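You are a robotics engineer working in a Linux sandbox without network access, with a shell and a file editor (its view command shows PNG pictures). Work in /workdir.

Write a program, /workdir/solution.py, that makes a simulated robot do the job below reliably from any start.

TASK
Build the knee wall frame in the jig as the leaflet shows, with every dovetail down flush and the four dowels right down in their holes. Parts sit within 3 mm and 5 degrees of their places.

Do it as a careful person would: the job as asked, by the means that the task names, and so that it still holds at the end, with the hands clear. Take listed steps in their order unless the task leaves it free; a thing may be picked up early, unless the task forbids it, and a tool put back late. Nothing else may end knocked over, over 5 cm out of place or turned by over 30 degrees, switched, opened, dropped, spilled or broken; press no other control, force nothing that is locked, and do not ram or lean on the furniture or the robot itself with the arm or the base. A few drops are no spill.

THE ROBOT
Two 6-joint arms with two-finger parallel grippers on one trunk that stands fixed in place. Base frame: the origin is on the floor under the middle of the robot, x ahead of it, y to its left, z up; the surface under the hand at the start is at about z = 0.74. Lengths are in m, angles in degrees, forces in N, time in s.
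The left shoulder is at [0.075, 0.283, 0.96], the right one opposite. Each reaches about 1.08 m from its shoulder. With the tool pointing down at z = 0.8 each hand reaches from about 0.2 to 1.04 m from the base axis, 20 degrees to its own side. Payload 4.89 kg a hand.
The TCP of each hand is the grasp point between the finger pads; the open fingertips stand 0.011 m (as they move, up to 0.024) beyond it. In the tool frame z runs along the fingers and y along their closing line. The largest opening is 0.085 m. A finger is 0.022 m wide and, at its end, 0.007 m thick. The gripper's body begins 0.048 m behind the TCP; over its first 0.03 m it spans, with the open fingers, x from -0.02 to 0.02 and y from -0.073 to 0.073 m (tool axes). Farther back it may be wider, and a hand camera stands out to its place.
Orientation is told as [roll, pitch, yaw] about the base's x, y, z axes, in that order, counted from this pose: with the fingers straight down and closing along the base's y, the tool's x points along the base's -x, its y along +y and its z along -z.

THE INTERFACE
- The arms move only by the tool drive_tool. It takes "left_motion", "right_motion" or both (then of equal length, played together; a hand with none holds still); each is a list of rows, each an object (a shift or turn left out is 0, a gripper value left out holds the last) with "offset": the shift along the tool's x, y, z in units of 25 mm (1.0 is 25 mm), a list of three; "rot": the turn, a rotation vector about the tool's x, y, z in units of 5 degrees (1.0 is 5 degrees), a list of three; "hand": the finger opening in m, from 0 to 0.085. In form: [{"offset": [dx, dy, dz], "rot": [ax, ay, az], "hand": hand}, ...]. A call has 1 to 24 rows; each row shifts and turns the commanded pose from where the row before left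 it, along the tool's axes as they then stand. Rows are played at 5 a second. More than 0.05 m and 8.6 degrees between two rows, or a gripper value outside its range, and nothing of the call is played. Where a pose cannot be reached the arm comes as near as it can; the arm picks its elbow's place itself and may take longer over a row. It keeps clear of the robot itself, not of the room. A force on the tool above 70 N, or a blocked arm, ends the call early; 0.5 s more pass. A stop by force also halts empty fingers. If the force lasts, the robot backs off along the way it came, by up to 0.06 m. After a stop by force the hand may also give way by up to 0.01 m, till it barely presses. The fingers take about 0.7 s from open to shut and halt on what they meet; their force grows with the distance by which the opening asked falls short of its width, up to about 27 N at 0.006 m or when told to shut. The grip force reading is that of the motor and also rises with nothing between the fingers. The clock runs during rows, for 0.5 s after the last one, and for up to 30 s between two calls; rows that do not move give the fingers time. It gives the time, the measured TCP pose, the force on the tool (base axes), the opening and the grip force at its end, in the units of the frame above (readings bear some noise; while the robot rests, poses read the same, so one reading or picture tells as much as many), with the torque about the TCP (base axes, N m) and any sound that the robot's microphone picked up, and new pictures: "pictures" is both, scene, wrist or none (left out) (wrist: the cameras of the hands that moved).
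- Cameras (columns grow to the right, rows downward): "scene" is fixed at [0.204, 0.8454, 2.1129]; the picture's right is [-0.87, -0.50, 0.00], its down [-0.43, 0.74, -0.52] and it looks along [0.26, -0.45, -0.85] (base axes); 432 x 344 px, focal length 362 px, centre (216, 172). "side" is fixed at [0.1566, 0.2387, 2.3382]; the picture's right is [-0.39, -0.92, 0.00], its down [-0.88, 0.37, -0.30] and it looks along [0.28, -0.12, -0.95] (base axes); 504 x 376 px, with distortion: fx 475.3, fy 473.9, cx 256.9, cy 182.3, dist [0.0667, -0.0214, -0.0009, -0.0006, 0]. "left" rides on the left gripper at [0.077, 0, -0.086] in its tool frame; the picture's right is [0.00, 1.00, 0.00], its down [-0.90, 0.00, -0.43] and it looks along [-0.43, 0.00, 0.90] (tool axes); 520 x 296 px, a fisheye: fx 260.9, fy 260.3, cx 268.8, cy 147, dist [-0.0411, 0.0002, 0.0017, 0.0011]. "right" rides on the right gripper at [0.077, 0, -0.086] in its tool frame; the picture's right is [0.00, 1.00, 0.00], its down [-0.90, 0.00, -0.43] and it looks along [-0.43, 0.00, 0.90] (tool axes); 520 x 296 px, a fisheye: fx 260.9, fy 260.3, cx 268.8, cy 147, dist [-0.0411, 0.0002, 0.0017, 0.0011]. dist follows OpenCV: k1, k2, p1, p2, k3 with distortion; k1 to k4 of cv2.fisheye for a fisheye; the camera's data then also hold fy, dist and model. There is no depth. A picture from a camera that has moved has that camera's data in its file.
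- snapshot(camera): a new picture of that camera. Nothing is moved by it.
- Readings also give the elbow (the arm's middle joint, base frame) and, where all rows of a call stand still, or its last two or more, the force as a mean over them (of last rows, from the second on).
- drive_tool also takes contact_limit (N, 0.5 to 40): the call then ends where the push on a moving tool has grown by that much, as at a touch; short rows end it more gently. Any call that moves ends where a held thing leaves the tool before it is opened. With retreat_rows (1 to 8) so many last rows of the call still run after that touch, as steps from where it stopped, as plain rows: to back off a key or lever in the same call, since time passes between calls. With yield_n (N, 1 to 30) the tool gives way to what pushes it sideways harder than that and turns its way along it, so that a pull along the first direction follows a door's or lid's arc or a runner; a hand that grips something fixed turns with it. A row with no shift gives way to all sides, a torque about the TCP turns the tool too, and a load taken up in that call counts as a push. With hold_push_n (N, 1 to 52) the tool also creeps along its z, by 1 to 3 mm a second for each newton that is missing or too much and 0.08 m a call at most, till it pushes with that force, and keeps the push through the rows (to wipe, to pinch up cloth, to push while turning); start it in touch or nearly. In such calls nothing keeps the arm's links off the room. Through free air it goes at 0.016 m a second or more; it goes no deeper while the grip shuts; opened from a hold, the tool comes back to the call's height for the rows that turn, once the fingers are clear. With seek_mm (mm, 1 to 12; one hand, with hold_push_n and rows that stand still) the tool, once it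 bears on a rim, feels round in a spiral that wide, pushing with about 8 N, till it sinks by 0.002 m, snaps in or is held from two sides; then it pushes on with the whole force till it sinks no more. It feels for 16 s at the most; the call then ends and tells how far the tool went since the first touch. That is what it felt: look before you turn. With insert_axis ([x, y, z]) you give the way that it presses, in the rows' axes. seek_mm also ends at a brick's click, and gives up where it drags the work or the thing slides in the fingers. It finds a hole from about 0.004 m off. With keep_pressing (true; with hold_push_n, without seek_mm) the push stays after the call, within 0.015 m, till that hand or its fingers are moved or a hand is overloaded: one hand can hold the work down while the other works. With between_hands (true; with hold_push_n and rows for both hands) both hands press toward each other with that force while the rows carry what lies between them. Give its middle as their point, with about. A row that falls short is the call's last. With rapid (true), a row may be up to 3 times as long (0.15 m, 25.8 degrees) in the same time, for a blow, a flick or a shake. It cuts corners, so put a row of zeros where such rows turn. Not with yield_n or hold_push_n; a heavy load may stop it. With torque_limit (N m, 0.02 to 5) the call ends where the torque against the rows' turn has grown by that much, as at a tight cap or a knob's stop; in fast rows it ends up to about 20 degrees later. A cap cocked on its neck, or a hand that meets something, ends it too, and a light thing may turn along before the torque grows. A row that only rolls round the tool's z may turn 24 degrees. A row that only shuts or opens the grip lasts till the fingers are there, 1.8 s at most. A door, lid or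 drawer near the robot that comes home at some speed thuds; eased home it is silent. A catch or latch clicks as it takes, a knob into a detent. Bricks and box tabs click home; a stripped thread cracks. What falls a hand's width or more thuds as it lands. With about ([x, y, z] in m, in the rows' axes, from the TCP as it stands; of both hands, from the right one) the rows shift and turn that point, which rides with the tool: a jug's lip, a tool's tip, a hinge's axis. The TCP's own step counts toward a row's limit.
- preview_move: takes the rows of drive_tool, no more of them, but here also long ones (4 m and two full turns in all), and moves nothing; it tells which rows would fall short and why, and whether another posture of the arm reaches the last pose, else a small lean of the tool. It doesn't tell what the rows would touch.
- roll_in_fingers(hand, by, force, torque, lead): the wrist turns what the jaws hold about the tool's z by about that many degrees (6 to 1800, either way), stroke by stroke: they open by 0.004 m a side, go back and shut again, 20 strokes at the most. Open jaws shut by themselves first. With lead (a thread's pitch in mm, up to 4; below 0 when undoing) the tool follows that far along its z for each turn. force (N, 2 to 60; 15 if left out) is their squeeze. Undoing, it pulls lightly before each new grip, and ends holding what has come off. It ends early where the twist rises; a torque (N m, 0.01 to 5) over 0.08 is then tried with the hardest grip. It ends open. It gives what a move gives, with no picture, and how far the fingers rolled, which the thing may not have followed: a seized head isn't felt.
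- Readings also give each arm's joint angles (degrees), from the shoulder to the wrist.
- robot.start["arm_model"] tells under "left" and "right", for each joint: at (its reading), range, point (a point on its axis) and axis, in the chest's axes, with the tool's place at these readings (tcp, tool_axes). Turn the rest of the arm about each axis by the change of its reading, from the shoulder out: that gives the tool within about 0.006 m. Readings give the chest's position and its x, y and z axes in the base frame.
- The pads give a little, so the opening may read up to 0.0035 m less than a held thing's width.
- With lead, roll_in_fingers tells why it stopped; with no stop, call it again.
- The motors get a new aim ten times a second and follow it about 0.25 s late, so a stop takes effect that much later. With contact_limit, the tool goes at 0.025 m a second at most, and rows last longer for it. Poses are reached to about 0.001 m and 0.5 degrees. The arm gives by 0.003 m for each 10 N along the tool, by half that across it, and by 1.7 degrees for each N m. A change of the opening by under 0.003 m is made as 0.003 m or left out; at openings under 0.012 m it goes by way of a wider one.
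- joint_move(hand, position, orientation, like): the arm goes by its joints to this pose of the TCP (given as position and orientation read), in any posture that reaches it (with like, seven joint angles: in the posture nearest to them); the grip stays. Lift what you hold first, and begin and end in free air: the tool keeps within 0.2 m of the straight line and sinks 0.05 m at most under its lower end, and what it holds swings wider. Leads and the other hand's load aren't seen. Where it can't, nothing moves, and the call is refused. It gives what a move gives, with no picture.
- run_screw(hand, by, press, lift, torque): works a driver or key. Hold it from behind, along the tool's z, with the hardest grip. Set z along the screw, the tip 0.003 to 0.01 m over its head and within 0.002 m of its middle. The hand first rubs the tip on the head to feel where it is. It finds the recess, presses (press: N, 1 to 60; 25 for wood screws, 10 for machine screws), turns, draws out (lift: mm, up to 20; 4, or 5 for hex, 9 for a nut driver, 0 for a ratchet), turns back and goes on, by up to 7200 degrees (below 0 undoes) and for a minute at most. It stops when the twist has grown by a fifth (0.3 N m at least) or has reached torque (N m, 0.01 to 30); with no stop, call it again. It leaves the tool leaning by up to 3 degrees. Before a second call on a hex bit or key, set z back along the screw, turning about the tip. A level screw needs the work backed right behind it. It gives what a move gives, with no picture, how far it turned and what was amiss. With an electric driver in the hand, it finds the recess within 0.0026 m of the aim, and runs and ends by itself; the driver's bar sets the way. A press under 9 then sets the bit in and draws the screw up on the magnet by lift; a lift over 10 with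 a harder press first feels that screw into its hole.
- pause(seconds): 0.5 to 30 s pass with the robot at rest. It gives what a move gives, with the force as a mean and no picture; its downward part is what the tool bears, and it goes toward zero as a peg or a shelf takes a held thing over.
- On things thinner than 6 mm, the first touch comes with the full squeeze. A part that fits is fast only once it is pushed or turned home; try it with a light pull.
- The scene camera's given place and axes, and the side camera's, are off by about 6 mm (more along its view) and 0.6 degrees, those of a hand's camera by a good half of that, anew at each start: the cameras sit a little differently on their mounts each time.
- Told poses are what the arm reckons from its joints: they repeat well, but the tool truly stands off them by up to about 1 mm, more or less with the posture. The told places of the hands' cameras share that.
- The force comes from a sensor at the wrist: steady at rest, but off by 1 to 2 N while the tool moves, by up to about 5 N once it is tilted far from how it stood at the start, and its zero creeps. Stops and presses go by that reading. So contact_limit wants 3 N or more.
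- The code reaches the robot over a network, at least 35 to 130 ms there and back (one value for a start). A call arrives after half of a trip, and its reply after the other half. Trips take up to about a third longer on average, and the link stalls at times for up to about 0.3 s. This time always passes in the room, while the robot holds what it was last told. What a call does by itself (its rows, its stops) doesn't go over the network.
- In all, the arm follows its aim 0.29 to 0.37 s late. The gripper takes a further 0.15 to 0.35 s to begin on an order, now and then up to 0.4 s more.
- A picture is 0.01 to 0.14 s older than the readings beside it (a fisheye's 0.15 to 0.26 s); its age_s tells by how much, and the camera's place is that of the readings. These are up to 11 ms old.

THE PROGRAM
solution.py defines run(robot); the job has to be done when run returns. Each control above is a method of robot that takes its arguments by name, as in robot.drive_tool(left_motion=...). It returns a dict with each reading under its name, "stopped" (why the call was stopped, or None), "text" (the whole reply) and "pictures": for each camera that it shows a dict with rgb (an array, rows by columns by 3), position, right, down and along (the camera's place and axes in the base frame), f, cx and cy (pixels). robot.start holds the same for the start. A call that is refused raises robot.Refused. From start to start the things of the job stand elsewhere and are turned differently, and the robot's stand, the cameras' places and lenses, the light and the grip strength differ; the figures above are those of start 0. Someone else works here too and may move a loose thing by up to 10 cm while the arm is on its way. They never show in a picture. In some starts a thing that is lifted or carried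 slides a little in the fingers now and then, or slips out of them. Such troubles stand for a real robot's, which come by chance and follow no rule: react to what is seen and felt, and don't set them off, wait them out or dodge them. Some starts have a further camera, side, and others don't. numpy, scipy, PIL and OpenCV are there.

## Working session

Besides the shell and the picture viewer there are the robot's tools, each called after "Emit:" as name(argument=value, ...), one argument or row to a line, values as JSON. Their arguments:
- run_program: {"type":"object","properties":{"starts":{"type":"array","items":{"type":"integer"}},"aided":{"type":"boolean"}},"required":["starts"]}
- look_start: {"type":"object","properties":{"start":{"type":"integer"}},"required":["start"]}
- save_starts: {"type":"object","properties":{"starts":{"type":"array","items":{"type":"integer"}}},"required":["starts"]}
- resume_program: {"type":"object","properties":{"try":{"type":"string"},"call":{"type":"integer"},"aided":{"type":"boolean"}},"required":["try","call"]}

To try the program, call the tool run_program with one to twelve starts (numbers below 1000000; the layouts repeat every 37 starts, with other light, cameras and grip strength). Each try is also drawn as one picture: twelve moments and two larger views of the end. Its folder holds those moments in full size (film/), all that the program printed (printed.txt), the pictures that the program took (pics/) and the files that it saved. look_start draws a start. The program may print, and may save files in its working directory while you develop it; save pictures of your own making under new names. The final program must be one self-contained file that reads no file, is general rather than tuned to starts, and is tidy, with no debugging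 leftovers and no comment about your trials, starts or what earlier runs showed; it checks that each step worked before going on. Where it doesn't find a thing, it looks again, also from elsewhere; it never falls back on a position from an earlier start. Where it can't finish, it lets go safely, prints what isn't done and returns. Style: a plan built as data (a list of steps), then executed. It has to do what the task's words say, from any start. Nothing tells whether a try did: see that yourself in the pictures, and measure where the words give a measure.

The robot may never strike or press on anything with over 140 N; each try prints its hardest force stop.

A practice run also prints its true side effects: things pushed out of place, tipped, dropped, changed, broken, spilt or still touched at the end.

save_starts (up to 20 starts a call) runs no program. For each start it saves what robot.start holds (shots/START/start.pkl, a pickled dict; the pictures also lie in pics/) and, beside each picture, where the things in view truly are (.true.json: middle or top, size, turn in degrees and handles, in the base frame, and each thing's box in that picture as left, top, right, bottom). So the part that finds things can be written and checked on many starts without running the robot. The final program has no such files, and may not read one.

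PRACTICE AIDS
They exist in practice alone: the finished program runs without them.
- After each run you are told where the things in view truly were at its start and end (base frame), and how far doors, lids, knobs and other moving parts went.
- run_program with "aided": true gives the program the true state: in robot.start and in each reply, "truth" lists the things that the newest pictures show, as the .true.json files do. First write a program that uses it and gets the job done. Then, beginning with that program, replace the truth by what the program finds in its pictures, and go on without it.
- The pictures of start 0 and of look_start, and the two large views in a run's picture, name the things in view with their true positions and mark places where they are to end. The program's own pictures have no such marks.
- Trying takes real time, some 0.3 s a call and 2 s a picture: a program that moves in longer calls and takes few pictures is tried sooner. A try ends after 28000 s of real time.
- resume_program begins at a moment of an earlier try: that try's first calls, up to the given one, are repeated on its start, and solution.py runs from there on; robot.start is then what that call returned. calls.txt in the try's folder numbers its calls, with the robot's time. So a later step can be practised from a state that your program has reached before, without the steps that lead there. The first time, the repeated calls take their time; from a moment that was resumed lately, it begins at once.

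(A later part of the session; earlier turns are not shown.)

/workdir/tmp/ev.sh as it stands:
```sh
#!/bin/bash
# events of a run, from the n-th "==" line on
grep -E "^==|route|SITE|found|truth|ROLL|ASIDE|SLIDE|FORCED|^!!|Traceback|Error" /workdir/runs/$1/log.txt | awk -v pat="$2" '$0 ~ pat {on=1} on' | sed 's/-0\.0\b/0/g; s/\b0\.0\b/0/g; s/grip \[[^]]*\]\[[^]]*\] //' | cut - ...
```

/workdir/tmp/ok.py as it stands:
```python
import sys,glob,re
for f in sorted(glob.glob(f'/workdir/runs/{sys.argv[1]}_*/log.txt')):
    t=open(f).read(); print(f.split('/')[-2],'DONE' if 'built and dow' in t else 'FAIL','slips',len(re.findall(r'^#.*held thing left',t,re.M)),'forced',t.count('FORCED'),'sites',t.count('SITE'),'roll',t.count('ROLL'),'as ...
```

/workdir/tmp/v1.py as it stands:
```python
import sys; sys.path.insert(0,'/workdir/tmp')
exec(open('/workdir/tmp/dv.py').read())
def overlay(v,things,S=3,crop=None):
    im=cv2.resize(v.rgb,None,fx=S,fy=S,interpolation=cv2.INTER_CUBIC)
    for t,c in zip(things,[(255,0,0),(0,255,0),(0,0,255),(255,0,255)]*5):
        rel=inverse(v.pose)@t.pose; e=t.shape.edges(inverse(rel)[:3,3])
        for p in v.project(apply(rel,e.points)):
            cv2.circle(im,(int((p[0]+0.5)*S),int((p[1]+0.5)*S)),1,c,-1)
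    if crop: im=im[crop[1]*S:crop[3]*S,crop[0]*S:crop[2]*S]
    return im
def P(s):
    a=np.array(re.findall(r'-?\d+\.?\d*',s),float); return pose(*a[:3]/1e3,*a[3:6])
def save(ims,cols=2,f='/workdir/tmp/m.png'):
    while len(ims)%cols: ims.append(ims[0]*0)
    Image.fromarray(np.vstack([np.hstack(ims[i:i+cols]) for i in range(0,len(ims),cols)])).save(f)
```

Emit:
run_program(
  starts=[112,113,114,115,116,117,118,119,120,121,122,123],
  aided=true,
)

```text
start 112: the program ran to its end; ended at 781 s after 355 calls; force stops 0; side effects: none; picture: runs/021_start112/film.png
truly, at the start (base frame, m): wall plate middle [0.539, 0.42, 0.772], turned 177.0 degrees; wall plate middle [0.623, -0.236, 0.772], turned 0.0 degrees; end stud middle [0.454, 0.538, 0.772], turned 1.0 degrees; end stud middle [0.48, -0.297, 0.772], turned 0.0 degrees; jamb stud middle [0.653, 0.724, 0.772], turned 1.0 degrees; jamb stud middle [0.467, -0.365, 0.772], turned -3.0 degrees; hatch rail middle [0.368, 0.686, 0.772], turned 147.0 degrees; hatch rail middle [0.776, -0.413, 0.772], turned -164.0 degrees; dovetailed nogging middle [0.714, 0.596, 0.771], turned -2.0 degrees; dovetailed nogging middle [0.757, -0.307, 0.771], turned -168.0 degrees; jack stud middle [0.644, 0.659, 0.771], turned 174.0 degrees; jack stud middle [0.562, -0.491, 0.771], turned -153.0 degrees; locating dowel middle [0.795, 0.037, 0.777], turned -90.0 degrees; locating dowel middle [0.795, -0.008, 0.777], turned -90.0 degrees; locating dowel middle [0.795, -0.053, 0.777], turned -90.0 degrees; locating dowel middle [0.795, -0.098, 0.777], turned -90.0 degrees
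truly, at the end (base frame, m): wall plate middle [0.344, 0.1, 0.784], turned -90.0 degrees; wall plate middle [0.706, 0.1, 0.784], turned 90.0 degrees; end stud middle [0.526, 0.321, 0.784], turned 0.0 degrees; end stud middle [0.526, -0.121, 0.784], turned 180.0 degrees; jamb stud middle [0.526, 0.2, 0.784], turned 0.0 degrees; jamb stud middle [0.525, -0.001, 0.784], turned 180.0 degrees; hatch rail middle [0.613, 0.099, 0.784], turned 90.0 degrees; hatch rail middle [0.438, 0.1, 0.784], turned -90.0 degrees; dovetailed nogging middle [0.526, 0.26, 0.783], turned 90.0 degrees; dovetailed nogging middle [0.526, -0.062, 0.783], turned -90.0 degrees; jack stud middle [0.66, 0.099, 0.783], turned -180.0 degrees; jack stud middle [0.39, 0.1, 0.783], turned 180.0 degrees; locating dowel middle [0.714, 0.261, 0.807], turned -90.0 degrees; locating dowel middle [0.336, 0.261, 0.807], turned -90.0 degrees; locating dowel middle [0.714, -0.062, 0.807], turned -90.0 degrees; locating dowel middle [0.336, -0.061, 0.807], turned -90.0 degrees
The frame is built and dowelled.

start 113: the program ran to its end; ended at 718 s after 295 calls; force stops 0; side effects: none; picture: runs/021_start113/film.png
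truly, at the start (base frame, m): wall plate middle [0.636, 0.307, 0.772], turned -179.0 degrees; wall plate middle [0.606, -0.323, 0.772], turned 1.0 degrees; end stud middle [0.529, 0.465, 0.772], turned 5.0 degrees; end stud middle [0.552, -0.387, 0.772], turned -3.0 degrees; jamb stud middle [0.569, 0.375, 0.772], turned 4.0 degrees; jamb stud middle [0.589, -0.463, 0.772], turned 3.0 degrees; hatch rail middle [0.552, 0.614, 0.772], turned -1.0 degrees; hatch rail middle [0.651, -0.595, 0.772], turned -178.0 degrees; dovetailed nogging middle [0.737, 0.602, 0.771], turned 135.0 degrees; dovetailed nogging middle [0.855, -0.467, 0.771], turned -14.0 degrees; jack stud middle [0.86, 0.571, 0.771], turned 73.0 degrees; jack stud middle [0.455, -0.578, 0.771], turned 124.0 degrees; locating dowel middle [0.895, -0.063, 0.777], turned -90.0 degrees; locating dowel middle [0.895, -0.108, 0.777], turned -90.0 degrees; locating dowel middle [0.895, -0.153, 0.777], turned -90.0 degrees; locating dowel middle [0.895, -0.198, 0.777], turned -90.0 degrees
truly, at the end (base frame, m): wall plate middle [0.806, 0.001, 0.784], turned 90.0 degrees; wall plate middle [0.444, 0.001, 0.784], turned -90.0 degrees; end stud middle [0.532, 0.419, 0.759], turned 3.0 degrees; end stud middle [0.624, -0.221, 0.784], turned -180.0 degrees; jamb stud middle [0.57, 0.356, 0.772], turned 7.0 degrees; jamb stud middle [0.589, -0.463, 0.772], turned 3.0 degrees; hatch rail middle [0.552, 0.614, 0.772], turned -1.0 degrees; hatch rail middle [0.651, -0.595, 0.772], turned -178.0 degrees; dovetailed nogging middle [0.737, 0.602, 0.771], turned 135.0 degrees; dovetailed nogging middle [0.855, -0.467, 0.771], turned -14.0 degrees; jack stud middle [0.86, 0.571, 0.771], turned 73.0 degrees; jack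 stud middle [0.455, -0.578, 0.771], turned 124.0 degrees; locating dowel middle [0.895, -0.063, 0.777], turned -90.0 degrees; locating dowel middle [0.895, -0.108, 0.777], turned -90.0 degrees; locating dowel middle [0.895, -0.153, 0.777], turned -90.0 degrees; locating dowel middle [0.895, -0.198, 0.777], turned -90.0 degrees
Setback: the left arm was stopped: stopped in row 5 (left hand): the held thing left the tool; the commanded pose is now the measured one.
Setback: the end stud is no longer where it was.
Setback: the fingers met something on the way to the end stud.
Setback: the end stud is no longer where it was.
Setback: the end stud is no longer where it was.
Setback: the fingers met something on the way to the end stud.
Setback: the fingers met something on the way to the end stud.
Setback: the end stud is no longer where it was.
Setback: the fingers met something on the way to the end stud.
Setback: the fingers met something on the way to the end stud.
Not done: end stud at (+0.000, +0.221) in the jig.
Not done: jamb stud at (+0.000, -0.101) in the jig.
Not done: jamb stud at (+0.000, +0.101) in the jig.
Not done: nogging at (+0.000, -0.161) in the jig.
Not done: nogging at (+0.000, +0.161) in the jig.
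Not done: hatch rail at (+0.088, +0.000) in the jig.
Not done: hatch rail at (-0.088, +0.000) in the jig.
Not done: jack stud at (+0.135, +0.000) in the jig.
Not done: jack stud at (-0.135, +0.000) in the jig.
Not done: dowel at (-0.189, -0.161) in the jig.
Not done: dowel at (+0.189, -0.161) in the jig.
Not done: dowel at (+0.189, +0.161) in the jig.
Not done: dowel at (-0.189, +0.161) in the jig.

start 114: the program ran to its end; ended at 847 s after 375 calls; force stops 0; side effects: none; picture: runs/021_start114/film.png
truly, at the start (base frame, m): wall plate middle [0.658, 0.262, 0.772], turned -174.0 degrees; wall plate middle [0.723, -0.349, 0.772], turned -178.0 degrees; end stud middle [0.605, 0.432, 0.772], turned 0.0 degrees; end stud middle [0.608, -0.437, 0.772], turned -2.0 degrees; jamb stud middle [0.594, 0.349, 0.772], turned 2.0 degrees; jamb stud middle [0.66, -0.508, 0.772], turned 0.0 degrees; hatch rail middle [0.626, 0.524, 0.772], turned -176.0 degrees; hatch rail middle [0.621, -0.686, 0.772], turned -2.0 degrees; dovetailed nogging middle [0.826, 0.476, 0.771], turned -83.0 degrees; dovetailed nogging middle [0.488, -0.591, 0.771], turned -165.0 degrees; jack stud middle [0.902, 0.511, 0.771], turned -80.0 degrees; jack stud middle [0.684, -0.601, 0.771], turned -171.0 degrees; locating dowel middle [0.945, -0.113, 0.777], turned -90.0 degrees; locating dowel middle [0.945, -0.158, 0.777], turned -90.0 degrees; locating dowel middle [0.945, -0.203, 0.777], turned -90.0 degrees; locating dowel middle [0.945, -0.248, 0.777], turned -90.0 degrees
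truly, at the end (base frame, m): wall plate middle [0.494, -0.05, 0.784], turned -90.0 degrees; wall plate middle [0.856, -0.05, 0.784], turned 90.0 degrees; end stud middle [0.675, 0.171, 0.784], turned 0.0 degrees; end stud middle [0.675, -0.271, 0.784], turned -180.0 degrees; jamb stud middle [0.674, 0.051, 0.784], turned 0.0 degrees; jamb stud middle [0.675, -0.151, 0.784], turned -180.0 degrees; hatch rail middle [0.587, -0.05, 0.784], turned -90.0 degrees; hatch rail middle [0.763, -0.05, 0.784], turned 90.0 degrees; dovetailed nogging middle [0.675, 0.111, 0.783], turned -90.0 degrees; dovetailed nogging middle [0.675, -0.211, 0.783], turned 90.0 degrees; jack stud middle [0.809, -0.05, 0.783], turned 0.0 degrees; jack stud middle [0.54, -0.05, 0.783], turned -180.0 degrees; locating dowel middle [0.864, 0.112, 0.807], turned -90.0 degrees; locating dowel middle [0.486, 0.111, 0.807], turned -90.0 degrees; locating dowel middle [0.864, -0.21, 0.807], turned -91.0 degrees; locating dowel middle [0.485, -0.212, 0.807], turned -89.0 degrees
Setback: the left arm was stopped: stopped in row 5 (left hand): the held thing left the tool; the commanded pose is now the measured one.
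The frame is built and dowelled.

start 115: the program ran to its end; ended at 756 s after 349 calls; force stops 0; side effects: none; picture: runs/021_start115/film.png
truly, at the start (base frame, m): wall plate middle [0.613, 0.416, 0.772], turned -174.0 degrees; wall plate middle [0.59, -0.205, 0.772], turned 1.0 degrees; end stud middle [0.527, 0.581, 0.772], turned -1.0 degrees; end stud middle [0.498, -0.274, 0.772], turned 0.0 degrees; jamb stud middle [0.524, 0.501, 0.772], turned 1.0 degrees; jamb stud middle [0.519, -0.356, 0.772], turned -1.0 degrees; hatch rail middle [0.598, 0.701, 0.772], turned -3.0 degrees; hatch rail middle [0.665, -0.424, 0.772], turned -4.0 degrees; dovetailed nogging middle [0.833, 0.685, 0.771], turned -102.0 degrees; dovetailed nogging middle [0.905, -0.274, 0.771], turned 132.0 degrees; jack stud middle [0.793, 0.528, 0.771], turned 169.0 degrees; jack stud middle [0.47, -0.461, 0.771], turned -66.0 degrees; locating dowel middle [0.845, 0.037, 0.777], turned -90.0 degrees; locating dowel middle [0.845, -0.008, 0.777], turned -90.0 degrees; locating dowel middle [0.845, -0.053, 0.777], turned -90.0 degrees; locating dowel middle [0.845, -0.098, 0.777], turned -90.0 degrees
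truly, at the end (base frame, m): wall plate middle [0.394, 0.099, 0.784], turned -90.0 degrees; wall plate middle [0.756, 0.1, 0.784], turned 90.0 degrees; end stud middle [0.575, 0.321, 0.784], turned 0.0 degrees; end stud middle [0.574, -0.121, 0.784], turned -180.0 degrees; jamb stud middle [0.574, 0.201, 0.784], turned 0.0 degrees; jamb stud middle [0.575, -0.001, 0.784], turned -180.0 degrees; hatch rail middle [0.487, 0.099, 0.784], turned -90.0 degrees; hatch rail middle [0.662, 0.1, 0.784], turned 90.0 degrees; dovetailed nogging middle [0.575, 0.26, 0.783], turned -90.0 degrees; dovetailed nogging middle [0.575, -0.061, 0.783], turned -90.0 degrees; jack stud middle [0.709, 0.1, 0.783], turned -180.0 degrees; jack stud middle [0.441, 0.1, 0.783], turned 0.0 degrees; locating dowel middle [0.764, 0.261, 0.807], turned -90.0 degrees; locating dowel middle [0.386, 0.261, 0.807], turned -90.0 degrees; locating dowel middle [0.764, -0.061, 0.807], turned -90.0 degrees; locating dowel middle [0.386, -0.062, 0.807], turned -90.0 degrees
The frame is built and dowelled.

start 116: the program ran to its end; ended at 820 s after 378 calls; force stops 0; side effects: none; picture: runs/021_start116/film.png
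truly, at the start (base frame, m): wall plate middle [0.718, 0.3, 0.772], turned 180.0 degrees; wall plate middle [0.753, -0.305, 0.772], turned -4.0 degrees; end stud middle [0.613, 0.453, 0.772], turned -1.0 degrees; end stud middle [0.631, -0.4, 0.772], turned 0.0 degrees; jamb stud middle [0.642, 0.373, 0.772], turned -2.0 degrees; jamb stud middle [0.593, -0.465, 0.772], turned 3.0 degrees; hatch rail middle [0.597, 0.607, 0.772], turned 47.0 degrees; hatch rail middle [0.753, -0.584, 0.772], turned 162.0 degrees; dovetailed nogging middle [0.879, 0.563, 0.771], turned 148.0 degrees; dovetailed nogging middle [0.874, -0.457, 0.771], turned 177.0 degrees; jack stud middle [0.917, 0.417, 0.771], turned -36.0 degrees; jack stud middle [0.559, -0.558, 0.771], turned 111.0 degrees; locating dowel middle [0.945, -0.063, 0.777], turned -90.0 degrees; locating dowel middle [0.945, -0.108, 0.777], turned -90.0 degrees; locating dowel middle [0.945, -0.153, 0.777], turned -90.0 degrees; locating dowel middle [0.945, -0.198, 0.777], turned -90.0 degrees
truly, at the end (base frame, m): wall plate middle [0.494, 0.0, 0.784], turned -90.0 degrees; wall plate middle [0.856, 0.0, 0.784], turned 90.0 degrees; end stud middle [0.674, 0.221, 0.784], turned 0.0 degrees; end stud middle [0.675, -0.222, 0.784], turned -180.0 degrees; jamb stud middle [0.675, 0.101, 0.784], turned 0.0 degrees; jamb stud middle [0.675, -0.102, 0.784], turned 180.0 degrees; hatch rail middle [0.763, 0.0, 0.784], turned 90.0 degrees; hatch rail middle [0.587, 0.0, 0.784], turned -90.0 degrees; dovetailed nogging middle [0.675, 0.161, 0.783], turned 90.0 degrees; dovetailed nogging middle [0.675, -0.162, 0.783], turned 90.0 degrees; jack stud middle [0.81, 0.0, 0.783], turned 0.0 degrees; jack stud middle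 [0.541, 0.0, 0.783], turned -180.0 degrees; locating dowel middle [0.863, 0.16, 0.807], turned -151.0 degrees; locating dowel middle [0.485, 0.161, 0.807], turned -89.0 degrees; locating dowel middle [0.864, -0.161, 0.807], turned -90.0 degrees; locating dowel middle [0.485, -0.161, 0.807], turned -79.0 degrees
Setback: the right arm was stopped: stopped in row 16 (right hand): the held thing left the tool; the commanded pose is now the measured one.
The frame is built and dowelled.

start 117: the program ran to its end; ended at 1023 s after 466 calls; force stops 0; side effects: none; picture: runs/021_start117/film.png
truly, at the start (base frame, m): wall plate middle [0.697, 0.254, 0.772], turned -180.0 degrees; wall plate middle [0.677, -0.352, 0.772], turned 1.0 degrees; end stud middle [0.63, 0.42, 0.772], turned 0.0 degrees; end stud middle [0.598, -0.425, 0.772], turned -3.0 degrees; jamb stud middle [0.694, 0.34, 0.772], turned -8.0 degrees; jamb stud middle [0.631, -0.508, 0.772], turned 2.0 degrees; hatch rail middle [0.542, 0.483, 0.772], turned -176.0 degrees; hatch rail middle [0.695, -0.627, 0.772], turned 4.0 degrees; dovetailed nogging middle [0.76, 0.519, 0.771], turned 27.0 degrees; dovetailed nogging middle [1.096, -0.267, 0.771], turned 44.0 degrees; jack stud middle [0.893, 0.543, 0.771], turned -79.0 degrees; jack stud middle [0.508, -0.594, 0.771], turned 19.0 degrees; locating dowel middle [0.945, -0.113, 0.777], turned -90.0 degrees; locating dowel middle [0.945, -0.158, 0.777], turned -90.0 degrees; locating dowel middle [0.945, -0.203, 0.777], turned -90.0 degrees; locating dowel middle [0.945, -0.248, 0.777], turned -90.0 degrees
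truly, at the end (base frame, m): wall plate middle [0.494, -0.05, 0.784], turned -90.0 degrees; wall plate middle [0.856, -0.05, 0.784], turned 90.0 degrees; end stud middle [0.675, 0.171, 0.784], turned 0.0 degrees; end stud middle [0.675, -0.271, 0.784], turned 180.0 degrees; jamb stud middle [0.675, 0.051, 0.784], turned 0.0 degrees; jamb stud middle [0.676, -0.151, 0.784], turned 180.0 degrees; hatch rail middle [0.588, -0.05, 0.784], turned -90.0 degrees; hatch rail middle [0.763, -0.05, 0.784], turned 90.0 degrees; dovetailed nogging middle [0.675, 0.111, 0.783], turned -90.0 degrees; dovetailed nogging middle [0.676, -0.211, 0.783], turned 90.0 degrees; jack stud middle [0.81, -0.05, 0.783], turned 0.0 degrees; jack stud middle [0.541, -0.05, 0.783], turned 0.0 degrees; locating dowel middle [0.864, 0.11, 0.807], turned -90.0 degrees; locating dowel middle [0.486, 0.111, 0.807], turned -90.0 degrees; locating dowel middle [0.865, -0.211, 0.807], turned -90.0 degrees; locating dowel middle [0.486, -0.211, 0.807], turned -90.0 degrees
Setback: the left arm was stopped: stopped in row 11 (left hand): the held thing left the tool; the commanded pose is now the measured one.
Setback: the right arm was stopped: stopped in row 5 (right hand): the held thing left the tool; the commanded pose is now the measured one.
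The frame is built and dowelled.

start 118: the program ran to its end; ended at 758 s after 347 calls; force stops 0; side effects: none; picture: runs/021_start118/film.png
truly, at the start (base frame, m): wall plate middle [0.565, 0.345, 0.772], turned -180.0 degrees; wall plate middle [0.577, -0.249, 0.772], turned 1.0 degrees; end stud middle [0.522, 0.51, 0.772], turned 0.0 degrees; end stud middle [0.551, -0.334, 0.772], turned 178.0 degrees; jamb stud middle [0.535, 0.446, 0.772], turned -1.0 degrees; jamb stud middle [0.521, -0.413, 0.772], turned 2.0 degrees; hatch rail middle [0.439, 0.622, 0.772], turned 28.0 degrees; hatch rail middle [0.577, -0.542, 0.772], turned -11.0 degrees; dovetailed nogging middle [0.612, 0.645, 0.771], turned -134.0 degrees; dovetailed nogging middle [0.849, -0.459, 0.771], turned -158.0 degrees; jack stud middle [0.848, 0.595, 0.771], turned -36.0 degrees; jack stud middle [0.413, -0.524, 0.771], turned -121.0 degrees; locating dowel middle [0.845, -0.013, 0.777], turned -90.0 degrees; locating dowel middle [0.845, -0.058, 0.777], turned -90.0 degrees; locating dowel middle [0.845, -0.103, 0.777], turned -90.0 degrees; locating dowel middle [0.845, -0.148, 0.777], turned -90.0 degrees
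truly, at the end (base frame, m): wall plate middle [0.394, 0.05, 0.784], turned -90.0 degrees; wall plate middle [0.756, 0.05, 0.784], turned 90.0 degrees; end stud middle [0.574, 0.271, 0.784], turned 0.0 degrees; end stud middle [0.575, -0.172, 0.784], turned -180.0 degrees; jamb stud middle [0.575, 0.151, 0.784], turned 0.0 degrees; jamb stud middle [0.576, -0.052, 0.784], turned 180.0 degrees; hatch rail middle [0.663, 0.049, 0.784], turned 90.0 degrees; hatch rail middle [0.487, 0.05, 0.784], turned -90.0 degrees; dovetailed nogging middle [0.575, 0.211, 0.783], turned 90.0 degrees; dovetailed nogging middle [0.575, -0.111, 0.783], turned 90.0 degrees; jack stud middle [0.71, 0.05, 0.783], turned 0.0 degrees; jack stud middle [0.44, 0.05, 0.783], turned 180.0 degrees; locating dowel middle [0.763, 0.211, 0.807], turned -90.0 degrees; locating dowel middle [0.386, 0.211, 0.807], turned -90.0 degrees; locating dowel middle [0.764, -0.112, 0.807], turned -90.0 degrees; locating dowel middle [0.385, -0.111, 0.807], turned -90.0 degrees
The frame is built and dowelled.

start 119: the program ran to its end; ended at 785 s after 356 calls; force stops 0; side effects: none; picture: runs/021_start119/film.png
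truly, at the start (base frame, m): wall plate middle [0.633, 0.36, 0.772], turned -179.0 degrees; wall plate middle [0.761, -0.26, 0.772], turned 0.0 degrees; end stud middle [0.565, 0.538, 0.772], turned 7.0 degrees; end stud middle [0.592, -0.341, 0.772], turned 2.0 degrees; jamb stud middle [0.604, 0.458, 0.772], turned 0.0 degrees; jamb stud middle [0.642, -0.41, 0.772], turned -2.0 degrees; hatch rail middle [0.481, 0.656, 0.772], turned 20.0 degrees; hatch rail middle [0.737, -0.544, 0.772], turned 155.0 degrees; dovetailed nogging middle [0.736, 0.668, 0.771], turned -30.0 degrees; dovetailed nogging middle [0.976, -0.354, 0.771], turned -13.0 degrees; jack stud middle [0.872, 0.509, 0.771], turned -178.0 degrees; jack stud middle [0.486, -0.517, 0.771], turned 1.0 degrees; locating dowel middle [0.895, -0.013, 0.777], turned -90.0 degrees; locating dowel middle [0.895, -0.058, 0.777], turned -90.0 degrees; locating dowel middle [0.895, -0.103, 0.777], turned -90.0 degrees; locating dowel middle [0.895, -0.148, 0.777], turned -90.0 degrees
truly, at the end (base frame, m): wall plate middle [0.444, 0.05, 0.784], turned -90.0 degrees; wall plate middle [0.806, 0.049, 0.784], turned 90.0 degrees; end stud middle [0.625, 0.271, 0.784], turned 0.0 degrees; end stud middle [0.626, -0.171, 0.784], turned 180.0 degrees; jamb stud middle [0.625, 0.151, 0.784], turned 0.0 degrees; jamb stud middle [0.626, -0.051, 0.784], turned 180.0 degrees; hatch rail middle [0.538, 0.049, 0.784], turned -90.0 degrees; hatch rail middle [0.713, 0.049, 0.784], turned 90.0 degrees; dovetailed nogging middle [0.625, 0.211, 0.783], turned -90.0 degrees; dovetailed nogging middle [0.626, -0.111, 0.783], turned -90.0 degrees; jack stud middle [0.76, 0.049, 0.783], turned 180.0 degrees; jack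 stud middle [0.49, 0.05, 0.783], turned 0.0 degrees; locating dowel middle [0.814, 0.21, 0.807], turned -90.0 degrees; locating dowel middle [0.436, 0.211, 0.807], turned -89.0 degrees; locating dowel middle [0.814, -0.112, 0.807], turned -64.0 degrees; locating dowel middle [0.436, -0.111, 0.807], turned -90.0 degrees
The frame is built and dowelled.

start 120: the program ran to its end; ended at 807 s after 364 calls; force stops 0; side effects: none; picture: runs/021_start120/film.png
truly, at the start (base frame, m): wall plate middle [0.512, 0.364, 0.772], turned 178.0 degrees; wall plate middle [0.561, -0.281, 0.772], turned 1.0 degrees; end stud middle [0.514, 0.514, 0.772], turned -1.0 degrees; end stud middle [0.493, -0.354, 0.772], turned 3.0 degrees; jamb stud middle [0.487, 0.449, 0.772], turned 0.0 degrees; jamb stud middle [0.53, -0.422, 0.772], turned -1.0 degrees; hatch rail middle [0.38, 0.6, 0.772], turned 1.0 degrees; hatch rail middle [0.528, -0.51, 0.772], turned 164.0 degrees; dovetailed nogging middle [0.641, 0.615, 0.771], turned -19.0 degrees; dovetailed nogging middle [0.864, -0.366, 0.771], turned 168.0 degrees; jack stud middle [0.733, 0.479, 0.771], turned 82.0 degrees; jack stud middle [0.37, -0.523, 0.771], turned 7.0 degrees; locating dowel middle [0.795, -0.013, 0.777], turned -90.0 degrees; locating dowel middle [0.795, -0.058, 0.777], turned -90.0 degrees; locating dowel middle [0.795, -0.103, 0.777], turned -90.0 degrees; locating dowel middle [0.795, -0.148, 0.777], turned -90.0 degrees
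truly, at the end (base frame, m): wall plate middle [0.344, 0.05, 0.784], turned -90.0 degrees; wall plate middle [0.706, 0.05, 0.784], turned 90.0 degrees; end stud middle [0.525, 0.271, 0.784], turned 0.0 degrees; end stud middle [0.526, -0.171, 0.784], turned 180.0 degrees; jamb stud middle [0.524, 0.151, 0.784], turned 0.0 degrees; jamb stud middle [0.524, -0.051, 0.784], turned 180.0 degrees; hatch rail middle [0.437, 0.05, 0.784], turned -90.0 degrees; hatch rail middle [0.612, 0.05, 0.784], turned 90.0 degrees; dovetailed nogging middle [0.525, 0.211, 0.783], turned 90.0 degrees; dovetailed nogging middle [0.525, -0.111, 0.783], turned -89.0 degrees; jack stud middle [0.659, 0.05, 0.783], turned 0.0 degrees; jack stud middle [0.391, 0.05, 0.783], turned 0.0 degrees; locating dowel middle [0.714, 0.211, 0.807], turned -90.0 degrees; locating dowel middle [0.335, 0.211, 0.807], turned -90.0 degrees; locating dowel middle [0.714, -0.111, 0.807], turned -90.0 degrees; locating dowel middle [0.336, -0.111, 0.807], turned -90.0 degrees
Setback: the jamb stud did not go right down.
The frame is built and dowelled.

start 121: the program ran to its end; ended at 981 s after 434 calls; force stops 0; side effects: none; picture: runs/021_start121/film.png
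truly, at the start (base frame, m): wall plate middle [0.573, 0.255, 0.772], turned -177.0 degrees; wall plate middle [0.622, -0.346, 0.772], turned 0.0 degrees; end stud middle [0.555, 0.425, 0.772], turned 0.0 degrees; end stud middle [0.495, -0.414, 0.772], turned 5.0 degrees; jamb stud middle [0.608, 0.361, 0.772], turned 1.0 degrees; jamb stud middle [0.532, -0.51, 0.772], turned 0.0 degrees; hatch rail middle [0.446, 0.544, 0.772], turned 39.0 degrees; hatch rail middle [0.681, -0.628, 0.772], turned 23.0 degrees; dovetailed nogging middle [0.694, 0.545, 0.771], turned 34.0 degrees; dovetailed nogging middle [0.796, -0.47, 0.771], turned 178.0 degrees; jack stud middle [0.83, 0.459, 0.771], turned 36.0 degrees; jack stud middle [0.527, -0.641, 0.771], turned -62.0 degrees; locating dowel middle [0.845, -0.113, 0.777], turned -90.0 degrees; locating dowel middle [0.845, -0.158, 0.777], turned -90.0 degrees; locating dowel middle [0.845, -0.203, 0.777], turned -90.0 degrees; locating dowel middle [0.845, -0.248, 0.777], turned -90.0 degrees
truly, at the end (base frame, m): wall plate middle [0.394, -0.05, 0.784], turned -90.0 degrees; wall plate middle [0.756, -0.051, 0.784], turned 90.0 degrees; end stud middle [0.575, 0.17, 0.784], turned 0.0 degrees; end stud middle [0.576, -0.271, 0.784], turned -180.0 degrees; jamb stud middle [0.576, 0.051, 0.784], turned 0.0 degrees; jamb stud middle [0.576, -0.152, 0.784], turned 180.0 degrees; hatch rail middle [0.487, -0.05, 0.784], turned -90.0 degrees; hatch rail middle [0.664, -0.051, 0.784], turned 90.0 degrees; dovetailed nogging middle [0.575, 0.111, 0.783], turned -90.0 degrees; dovetailed nogging middle [0.576, -0.211, 0.783], turned 90.0 degrees; jack stud middle [0.71, -0.051, 0.783], turned 0.0 degrees; jack stud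 middle [0.441, -0.05, 0.783], turned 0.0 degrees; locating dowel middle [0.386, 0.11, 0.807], turned -70.0 degrees; locating dowel middle [0.764, 0.11, 0.807], turned -90.0 degrees; locating dowel middle [0.764, -0.212, 0.807], turned -90.0 degrees; locating dowel middle [0.386, -0.212, 0.807], turned -90.0 degrees
Setback: the right arm was stopped: stopped in row 10 (right hand): the held thing left the tool; the commanded pose is now the measured one.
The frame is built and dowelled.

start 122: the program ran to its end; ended at 737 s after 349 calls; force stops 0; side effects: none; picture: runs/021_start122/film.png
truly, at the start (base frame, m): wall plate middle [0.57, 0.318, 0.772], turned 179.0 degrees; wall plate middle [0.512, -0.308, 0.772], turned -2.0 degrees; end stud middle [0.48, 0.47, 0.772], turned 0.0 degrees; end stud middle [0.449, -0.376, 0.772], turned -2.0 degrees; jamb stud middle [0.515, 0.409, 0.772], turned -2.0 degrees; jamb stud middle [0.518, -0.473, 0.772], turned 0.0 degrees; hatch rail middle [0.376, 0.584, 0.772], turned 36.0 degrees; hatch rail middle [0.633, -0.58, 0.772], turned 23.0 degrees; dovetailed nogging middle [0.583, 0.564, 0.771], turned 176.0 degrees; dovetailed nogging middle [0.735, -0.41, 0.771], turned -8.0 degrees; jack stud middle [0.751, 0.465, 0.771], turned -113.0 degrees; jack stud middle [0.387, -0.565, 0.771], turned 144.0 degrees; locating dowel middle [0.795, -0.063, 0.777], turned -90.0 degrees; locating dowel middle [0.795, -0.108, 0.777], turned -90.0 degrees; locating dowel middle [0.795, -0.153, 0.777], turned -90.0 degrees; locating dowel middle [0.795, -0.198, 0.777], turned -90.0 degrees
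truly, at the end (base frame, m): wall plate middle [0.706, 0.0, 0.784], turned 90.0 degrees; wall plate middle [0.344, 0.001, 0.784], turned -90.0 degrees; end stud middle [0.526, 0.221, 0.784], turned 0.0 degrees; end stud middle [0.525, -0.221, 0.784], turned 180.0 degrees; jamb stud middle [0.525, 0.101, 0.784], turned 0.0 degrees; jamb stud middle [0.525, -0.101, 0.784], turned 180.0 degrees; hatch rail middle [0.437, 0.001, 0.784], turned -90.0 degrees; hatch rail middle [0.613, 0.0, 0.784], turned 90.0 degrees; dovetailed nogging middle [0.526, 0.161, 0.783], turned -90.0 degrees; dovetailed nogging middle [0.525, -0.16, 0.783], turned 90.0 degrees; jack stud middle [0.659, 0.0, 0.783], turned 180.0 degrees; jack stud middle [0.391, 0.001, 0.783], turned -180.0 degrees; locating dowel middle [0.336, 0.162, 0.807], turned -90.0 degrees; locating dowel middle [0.714, 0.161, 0.807], turned -90.0 degrees; locating dowel middle [0.714, -0.161, 0.807], turned -90.0 degrees; locating dowel middle [0.336, -0.16, 0.807], turned -91.0 degrees
The frame is built and dowelled.

start 123: the program ran to its end; ended at 767 s after 351 calls; force stops 0; side effects: none; picture: runs/021_start123/film.png
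truly, at the start (base frame, m): wall plate middle [0.587, 0.367, 0.772], turned 174.0 degrees; wall plate middle [0.598, -0.28, 0.772], turned -3.0 degrees; end stud middle [0.541, 0.513, 0.772], turned 0.0 degrees; end stud middle [0.535, -0.354, 0.772], turned 0.0 degrees; jamb stud middle [0.575, 0.455, 0.772], turned 1.0 degrees; jamb stud middle [0.545, -0.42, 0.772], turned -178.0 degrees; hatch rail middle [0.421, 0.628, 0.772], turned 140.0 degrees; hatch rail middle [0.642, -0.556, 0.772], turned -22.0 degrees; dovetailed nogging middle [0.832, 0.561, 0.771], turned 113.0 degrees; dovetailed nogging middle [0.825, -0.386, 0.771], turned 158.0 degrees; jack stud middle [0.717, 0.63, 0.771], turned -73.0 degrees; jack stud middle [0.492, -0.546, 0.771], turned 78.0 degrees; locating dowel middle [0.845, -0.013, 0.777], turned -90.0 degrees; locating dowel middle [0.845, -0.058, 0.777], turned -90.0 degrees; locating dowel middle [0.845, -0.103, 0.777], turned -90.0 degrees; locating dowel middle [0.845, -0.148, 0.777], turned -90.0 degrees
truly, at the end (base frame, m): wall plate middle [0.756, 0.05, 0.784], turned 90.0 degrees; wall plate middle [0.394, 0.05, 0.784], turned -90.0 degrees; end stud middle [0.575, 0.271, 0.784], turned 0.0 degrees; end stud middle [0.575, -0.171, 0.784], turned 180.0 degrees; jamb stud middle [0.575, 0.151, 0.784], turned 0.0 degrees; jamb stud middle [0.575, -0.051, 0.784], turned 180.0 degrees; hatch rail middle [0.663, 0.05, 0.784], turned 90.0 degrees; hatch rail middle [0.487, 0.051, 0.784], turned -90.0 degrees; dovetailed nogging middle [0.575, 0.211, 0.783], turned 90.0 degrees; dovetailed nogging middle [0.575, -0.11, 0.783], turned 90.0 degrees; jack stud middle [0.71, 0.05, 0.783], turned 0.0 degrees; jack stud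 middle [0.44, 0.05, 0.783], turned 0.0 degrees; locating dowel middle [0.764, 0.211, 0.807], turned -90.0 degrees; locating dowel middle [0.386, 0.211, 0.807], turned -100.0 degrees; locating dowel middle [0.764, -0.111, 0.807], turned -90.0 degrees; locating dowel middle [0.386, -0.111, 0.807], turned -90.0 degrees
The frame is built and dowelled.
```

```bash
cd /workdir; python3 tmp/ok.py 021; wc -l tmp/ct0.txt; grep -E 'FAIL|FLOOR' tmp/ct0.txt | cut -c1-170
```

```text
021_start112 DONE slips 0 forced 0 sites 0 roll 0 aside 0 slide 0 ['cpu 35']
021_start113 FAIL slips 1 forced 0 sites 9 roll 0 aside 9 slide 0 ['cpu 134']
021_start114 DONE slips 1 forced 0 sites 1 roll 0 aside 0 slide 0 ['cpu 35']
021_start115 DONE slips 0 forced 0 sites 0 roll 0 aside 0 slide 0 ['cpu 34']
021_start116 DONE slips 1 forced 0 sites 1 roll 0 aside 0 slide 0 ['cpu 35']
021_start117 DONE slips 2 forced 0 sites 4 roll 1 aside 1 slide 0 ['cpu 50']
021_start118 DONE slips 0 forced 0 sites 0 roll 0 aside 0 slide 0 ['cpu 33']
021_start119 DONE slips 0 forced 0 sites 0 roll 0 aside 0 slide 0 ['cpu 34']
021_start120 DONE slips 0 forced 0 sites 0 roll 0 aside 0 slide 0 ['cpu 31']
021_start121 DONE slips 1 forced 0 sites 3 roll 1 aside 1 slide 0 ['cpu 65']
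021_start122 DONE slips 0 forced 0 sites 0 roll 0 aside 0 slide 0 ['cpu 37']
021_start123 DONE slips 0 forced 0 sites 0 roll 0 aside 0 slide 0 ['cpu 33']
456 tmp/ct0.txt
22 s0 k11 jack /end -263 -447 -34 -10 90 -156 | FAIL jack /end -263 -447 -34 -10 90 -156 | 0s
98 s6 k1 wall /side -6 301 -26 43 -0 2 | slide slide slide slide slide slide slide slide slide slide FAIL loop | 379s
99 s6 k1 wall /side -5 256 -13 42 -1 -169 | slide slide slide slide slide slide slide slide slide slide FAIL loop | 380s
109 s6 k6 noggi 253 -175 13 30 -0 90 | FAIL noggi 253 -175 13 30 -0 90 | 0s
224 s14 k0 wall /side 55 332 -37 0 0 0 | FAIL wall /side 55 332 -37 0 0 0 | 7s
309 s18 k10 jack /end 244 295 -20 -0 -60 -178 | FAIL jack /end 244 295 -20 -0 -60 -178 | 0s
322 s20 k1 wall /side -341 4 -777 -0 0 79 | FLOOR | 0s
373 s22 k10 jack /end 125 123 -25 -90 47 179 | FAIL jack /end 125 123 -25 -90 47 179 | 0s
469 s28 k10 jack /side 253 310 -37 0 0 -85 | FAIL jack /side 253 310 -37 0 0 -85 | 0s
486 s30 k3 end s/down -7 312 -12 0 0 -175 | move_ roll_ slide slide slide slide slide slide slide slide FAIL loop | 249s
```

```bash
cd /workdir; bash tmp/ev.sh 021_start113 'end stud at .\+0.000, \+0.221' 230 | head -70; grep -B7 '^!!.*fingers met' runs/021_start113/log.txt | cut -c1-170 | head -50; grep -B3 '^!!.*no longer' runs/021_start113/log.txt | cut -c1-170
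```

```text
   ASIDE
   route end s/side left cost 165 open 0.068 grip [24.0 0.0 -0.0][180.0 0.0 180.0] grasp [507.8 417.7 778.0][0.0 -0.0 -176.8] seat [650.0 138.4 790.0][0.0 0.0 -120.0]
#158 l t364 n6 [508.4 417.3 918.3] [-0.1 0.2 -176.7] F[0.0 0.2 -0.8] T[-0.02 0.00 0.01] g68.4  
#159 pic left [('end s', [0.532, 0.419, 0.759], 3.0, 90)]
   fit  end stud moved [-0.00 0.77 -0.00 0.00 0.00 -0.09] sup [0.99 0.70] [531.8 418.3 778.0][0.0 -0.0 -176.9] 
#160 l t367 n6 [507.4 417.1 822.6] [0.0 -0.2 -176.7] F[-0.8 0.5 -0.3] T[-0.07 -0.09 0.00] g68.4  
#161 l t368 n10 [507.6 417.2 812.6] [0.4 0.0 -177.0] F[-2.0 2.3 0.8] T[-0.16 -0.17 -0.02] g68.4 {'contact_limit': 15} stopped in row 5 (left hand): the force on the tool 
!! Setback: the fingers met something on the way to the end stud.
--
   ASIDE
   route end s/side left cost 185 open 0.068 grip [24.0 0.0 -0.0][180.0 0.0 180.0] grasp [507.8 417.7 778.0][0.0 -0.0 -176.8] seat [650.0 138.4 790.0][0.0 0.0 -120.0]
#212 l t506 n6 [507.0 417.9 918.1] [0.5 -0.1 -177.0] F[0.1 -0.1 -0.4] T[0.03 0.04 0.00] g68.4  
#213 pic left [('end s', [0.532, 0.419, 0.759], 3.0, 90)]
   fit  end stud moved [-0.19 0.52 -0.00 0.00 0.00 -0.11] sup [1.00 0.94] [532.0 418.5 778.0][0.0 -0.0 -176.9] 
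#214 l t509 n6 [508.1 417.9 822.7] [-0.1 -0.2 -176.6] F[-0.5 -0.2 -0.5] T[0.03 -0.07 0.00] g68.4  
#215 l t511 n10 [508.9 417.6 790.1] [0.2 0.1 -176.8] F[0.6 0.6 -0.3] T[-0.01 0.04 0.03] g68.4 {'contact_limit': 15} stopped in row 9 (left hand): the force on the tool ch
!! Setback: the fingers met something on the way to the end stud.
--
   route end s/side left cost 162 open 0.068 grip [24.0 0.0 -0.0][180.0 0.0 -0.0] grasp [555.8 420.3 778.0][-0.0 0.0 3.2] seat [650.0 138.4 790.0][0.0 0.0 -120.0]
#232 l t562 n21 [556.0 420.5 918.4] [-0.1 0.0 3.3] F[-1.0 -0.2 1.0] T[0.03 -0.14 0.00] g68.4  
#233 pic left [('end s', [0.532, 0.419, 0.759], 3.0, 90)]
   fit  end stud moved [0.55 -0.36 -0.00 -0.00 -0.00 -0.06] sup [1.00 0.94] [531.2 419.3 778.0][0.0 -0.0 -176.8] 
#234 l t565 n6 [554.3 421.0 822.6] [0.2 -0.1 2.8] F[0.2 0.0 -0.5] T[0.00 0.03 0.00] g68.4  
#235 l t566 n2 [555.2 420.2 822.7] [0.2 -0.1 3.3] F[0.5 0.4 -0.9] T[-0.05 0.08 0.00] g68.4  
#236 l t568 n10 [556.2 420.8 813.3] [-0.3 0.2 3.3] F[0.2 0.7 -0.1] T[-0.03 -0.01 0.01] g68.4 {'contact_limit': 15} stopped in row 4 (left hand): the force on the tool cha
!! Setback: the fingers met something on the way to the end stud.
--
   ASIDE
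   route end s/side left cost 170 open 0.068 grip [-23.6 0.0 4.2][180.0 10.0 -0.0] grasp [507.7 417.7 778.0][-0.0 -10.0 3.2] seat [650.0 138.4 790.0][0.0 0.0 -120.0]
#270 l t658 n21 [483.7 415.5 916.2] [-0.2 -10.1 3.1] F[0.2 1.8 -0.9] T[-0.24 0.01 -0.05] g68.4  
#271 pic left [('end s', [0.532, 0.419, 0.759], 3.0, 90)]
   fit  end stud moved [2.65 -0.17 -0.00 -0.00 -0.00 -0.13] sup [1.00 0.89] [529.0 419.0 778.0][0.0 -0.0 -176.9] 
#272 l t660 n6 [496.9 417.6 821.9] [0.1 -10.1 3.1] F[-0.5 0.8 0.1] T[-0.12 -0.04 -0.03] g68.4  
#273 l t663 n10 [503.8 418.4 782.2] [0.0 -10.1 3.1] F[0.3 1.0 0.5] T[-0.14 0.01 -0.01] g68.4 {'contact_limit': 15} stopped in row 10 (left hand): the force on the tool ch
!! Setback: the fingers met something on the way to the end stud.
--
   ASIDE
   route end s/side left cost 175 open 0.068 grip [23.6 0.0 4.2][180.0 10.0 180.0] grasp [507.8 417.7 778.0][0.0 10.0 -176.8] seat [650.0 138.4 790.0][0.0 0.0 -120.0]
#289 l t704 n6 [483.9 416.0 916.3] [0.0 10.0 -176.3] F[-0.4 1.7 0.5] T[-0.23 -0.02 -0.05] g68.4  
#290 pic left [('end s', [0.532, 0.419, 0.759], 3.0, 90)]
   fit  end stud moved [0.02 0.69 -0.00 0.00 0.00 0.01] sup [1.00 0.77] [531.8 418.3 778.0][0.0 -0.0 -176.8] 
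#291 l t707 n6 [499.8 416.8 821.6] [-0.4 10.0 -176.9] F[0.4 1.9 -0.1] T[-0.26 0.06 -0.05] g68.4  
#292 l t709 n10 [507.5 416.9 781.9] [0.5 10.0 -176.8] F[0.3 1.1 -0.7] T[-0.14 0.03 -0.03] g68.4 {'contact_limit': 15} stopped in row 10 (left hand): the force on the tool
!! Setback: the fingers met something on the way to the end stud.
#141 l t321 n21 [507.3 418.5 918.0] [0.2 0.2 3.2] F[-0.2 0.4 -0.2] T[-0.06 -0.02 0.00] g68.4  
#142 pic left [('end s', [0.532, 0.419, 0.759], 3.0, 90)]
   fit  end stud moved [0.00 -0.04 -0.00 -0.00 -0.00 -0.09] sup [1.00 0.50] [531.7 419.2 778.0][0.0 -0.0 -176.9] 
!! Setback: the end stud is no longer where it was.
--
#178 l t418 n21 [508.0 417.9 918.1] [0.0 0.2 3.2] F[0.4 -0.3 -0.8] T[0.03 0.06 0.00] g68.4  
#179 pic left [('end s', [0.532, 0.419, 0.759], 3.0, 90)]
   fit  end stud moved [0.00 -0.08 -0.00 -0.00 -0.00 -0.08] sup [1.00 0.50] [531.7 419.2 778.0][0.0 -0.0 -176.8] 
!! Setback: the end stud is no longer where it was.
--
#195 l t464 n21 [486.7 416.9 918.2] [-0.4 -0.1 3.2] F[0.1 0.0 0.1] T[0.01 0.02 0.01] g68.4  
#196 pic left [('end s', [0.532, 0.419, 0.759], 3.0, 90)]
   fit  end stud moved [-0.00 -0.18 -0.00 -0.00 -0.00 -0.08] sup [1.00 0.50] [531.7 419.2 778.0][0.0 -0.0 -176.9] 
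!! Setback: the end stud is no longer where it was.
--
#252 l t607 n6 [555.6 419.7 918.0] [0.1 0.2 -176.9] F[-0.3 0.4 -0.5] T[-0.05 -0.03 0.00] g68.4  
#253 pic left [('end s', [0.532, 0.419, 0.759], 3.0, 90)]
   fit  end stud moved [-0.00 0.26 -0.00 0.00 -0.00 -0.04] sup [1.00 0.50] [531.8 418.7 778.0][0.0 -0.0 -176.8] 
!! Setback: the end stud is no longer where it was.awk: warning: escape sequence `\+' treated as plain `+'
```

```bash
cd /workdir; grep -E 'found|stock' runs/021_start113/log.txt | cut -c1-260; sed -n '/^#12[0-9]/,/^#141/p' runs/021_start113/log.txt | cut -c1-200 | grep -vE '^#1[23][0-9] (l t|pic left $)' | head -20; ls runs/021_start113/pics | sed -n '55,90p' | tr '\n' ' '; cat tmp/y5.py tmp/rp.py
```

```text
   stock wall [605.6 -322.7 803.0][-0.0 0.0 0.7][0.98 1.00]; wall [636.0 307.0 803.0][-0.0 0.0 -179.4][0.96 0.98]; end s[551.5 -386.7 803.0][0.0 0.0 177.4][0.98 0.99]; end s[529.2 465.2 803.0][-0.0 0.0 -175.2][1.00 1.00]; jamb [568.5 375.5 803.0][-0.0 0.0 3.7]
   found jamb [569.4 359.9 803.0][0.0 0.0 5.5][1.00 1.00]; end s/side[531.7 419.2 778.0][0.0 -0.0 -176.8][0.99 0.84] unknown [] missing []
   found end s/side[531.8 419.0 778.0][0.0 -0.0 -176.8][0.99 0.88] unknown [] missing []
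   found end s/side[531.7 419.1 778.0][0.0 -0.0 -176.8][0.99 0.89] unknown [] missing []
   found end s/side[531.7 419.0 778.0][0.0 -0.0 -176.8][0.99 0.91] unknown [] missing []
   found end s/side[531.8 419.0 778.0][0.0 -0.0 -176.8][0.99 0.87] unknown [] missing []
   found end s/side[531.8 419.0 778.0][0.0 -0.0 -176.8][0.99 0.89] unknown [] missing []
   found end s/side[531.8 419.0 778.0][0.0 -0.0 -176.8][0.99 0.84] unknown [] missing []
   found end s/side[531.7 419.0 778.0][0.0 -0.0 -176.8][0.99 0.91] unknown [] missing []
   found end s/side[531.7 419.0 778.0][0.0 -0.0 -176.8][0.99 0.86] unknown [] missing []
!! Setback: the left arm was stopped: stopped in row 5 (left hand): the held thing left the tool; the commanded pose is now the measured one.
== end stud at (+0.000, +0.221) in the jig
   SITE [529.8 465.3 889.6]
#136 pic left [('end s', [0.532, 0.419, 0.759], 3.0, 90)]
#138 pic left [('end s', [0.532, 0.419, 0.759], 3.0, 90)]
#140 pic left [('end s', [0.532, 0.419, 0.759], 3.0, 90)]
   found jamb [569.4 359.9 803.0][0.0 0.0 5.5][1.00 1.00]; end s/side[531.7 419.2 778.0][0.0 -0.0 -176.8][0.99 0.84] unknown [] missing []
   truth {('end stud', (0.532, 0.419, 0.759), 3.0, 90)}
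   ASIDE
   route end s/side left cost 161 open 0.068 grip [-24.0 0.0 0.0][180.0 0.0 -0.0] grasp [507.7 417.9 778.0][-0.0 0.0 3.2] seat [650.0 138.4 790.0][0.0 0.0 -120.0]
#141 l t321 n21 [507.3 418.5 918.0] [0.2 0.2 3.2] F[-0.2 0.4 -0.2] T[-0.06 -0.02 0.00] g68.4  
084_left.json 084_left.png 089_left.json 089_left.png 092_left.json 092_left.png 096_left.json 096_left.png 100_right.json 100_right.png 105_right.json 105_right.png 110_right.json 110_right.png 115_right.json 115_right.png 118_right.json 118_right.png 121_right.json 121_right.png 125_right.json 125_right.png 131_right.json 131_right.png 136_right.json 136_right.png 139_right.json 139_right.png 143_left.json 143_left.png 147_left.json 147_left.png 156_left.json 156_left.png 160_left.json 160_left.png # replay inspections: RUN site-indices
exec(open('/workdir/tmp/v1.py').read())
import time
def known_for(R,i):
    head=R.log.split('SITE')[:i+1]; txt='SITE'.join(head); plan=build_plan(); names=[str(s) for s in plan]
    k=names.index(re.findall(r'^== (.*)',txt,re.M)[-1])
    SH={'wall ':PLATE,'end s':END_STUD,'jamb ':JAMB_STUD,'noggi':NOGGING,'hatch':HATCH_RAIL,'jack ':JACK_STUD,'dowel':RACKED_DOWEL}
    st=[Thing(SH[x[:5]],P(x[5:])) for x in re.search(r'stock (.*)',txt).group(1).split('; ')]
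    gr=[P(x)[:2,3] for x in re.findall(r'grasp (\[.*?\]\[.*?\])',txt)]
    st=[t for t in st if not any(np.linalg.norm(g-t.pose[:2,3])<(0.02 if t.shape is RACKED_DOWEL else 0.045) for g in gr)]
    if 'start6' in R.name: st.append(Thing(HATCH_RAIL,P('587.1 567.9 803 0 0 3.4')))
    return plan[k],st+[Thing(JIG,R.jig),Thing(LEAFLET,R.jig@pose(0.3,0.22,TABLE-FRAME_TOP))]+[Thing(s.shape,R.jig@pose(s.x,s.y,0.025*(s.shape is DOWEL),yaw=s.yaw)) for s in plan[:k]]
def site_views(R,i):
    L=R.log.split('SITE')[i+1].split('   found')[0]
    return np.array(re.findall(r'-?\d+\.?\d*',L)[:3],float)/1e3,[int(x) for x in re.findall(r'#(\d+) pic',L)]
def _p(m): return str((m[:3,3]*1e3).round(1))+str(Rotation.from_matrix(m[:3,:3]).as_euler('xyz',degrees=True).round(1))
import os
if os.environ.get('VERB'):
    src=open('/workdir/main.py').read(); src=src[src.index('def identify'):src.index('def find_strays')]
    exec(src.replace("thing))\n","thing)); print('      ',type(shape).__name__,shape.width,round(score,2),thing.support.round(2),round(pattern,2),round(sunk*1e3),'=',round(found[-1][0],2),_p(thing.pose))\n"))
if __name__=='__main__':
  ims=[]
  for a in sys.argv[1:]:
    run,ii=a.split(':'); R=Run(run)
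    for i in map(int,ii.split(',')):
        step,known=known_for(R,i); site,ns=site_views(R,i); views=[R.view(n) for n in ns]; t0=time.time()
        key=step.shape.name.split()[0][:4]
        print(run,i,site,{(tuple(t['centre']),t['yaw'],t['tilt']) for n in ns for t in R.rec[n-1].get('truth',[]) if key in t['name'] and np.linalg.norm((t['centre']-site)[:2])<0.2})
        if step.shape is DOWEL: found=find_fallen_dowels(views,Grid(site[:2],(0.27,0.27),0.003),known); unknown=[]
        else:
            found,unknown=find_strays(views,Grid(site[:2],(0.3,0.3)),[step.shape],known)
            for t in found: print('    raw',type(t.shape).__name__,t.shape.width,_p(t.pose),t.support.round(2))
            found=[levelled(views,t) for t in found]
        for t in found:
            print('    ->',type(t.shape).__name__,_p(t.pose),t.support.round(2),'centre',(apply(t.pose,(0,0,-t.shape.height/2))*1e3).round(1),level_under(t))
        print('    unknown',np.round(unknown,3).tolist(),round(time.time()-t0))
        for v in views[1::3][:2]:
            c=v.project(apply(inverse(v.pose),found[0].pose[:3,3] if found else site*(1,1,0)+(0,0,0.77))).astype(int).clip((65,55),(455,241))
            ims.append(overlay(v,found,3,(c[0]-65,c[1]-55,c[0]+65,c[1]+55)))
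  save(ims,4)
import pickle,glob,re,numpy as np
from PIL import Image
def load(run):
    d=f'/workdir/runs/{run}'
    st,rec=pickle.load(open(d+'/rec.pkl','rb'))
    files=sorted([f for f in glob.glob(d+'/pics/*.png') if not f.split('/')[-1].startswith('000')],key=lambda f:int(f.split('/')[-1].split('_')[0]))
    k=0
    for r in rec:
        if isinstance(r,dict):
            for h,p in r['pictures'].items():
                assert files[k].endswith(h+'.png'),(files[k],h)
                p['file']=files[k]; k+=1
    return st,rec
def pic(r):
    h,p=list(r['pictures'].items())[0]
    p['rgb']=np.array(Image.open(p['file']).convert('RGB')); return h,p
if __name__=='__main__':
    import sys
    from mont import mont
    st,rec=load(sys.argv[1])
    mont([pic(rec[int(n)-1])[1]['file'] for n in sys.argv[4:]],'/workdir/tmp/m.png',int(sys.argv[2]),float(sys.argv[3]),0)
```

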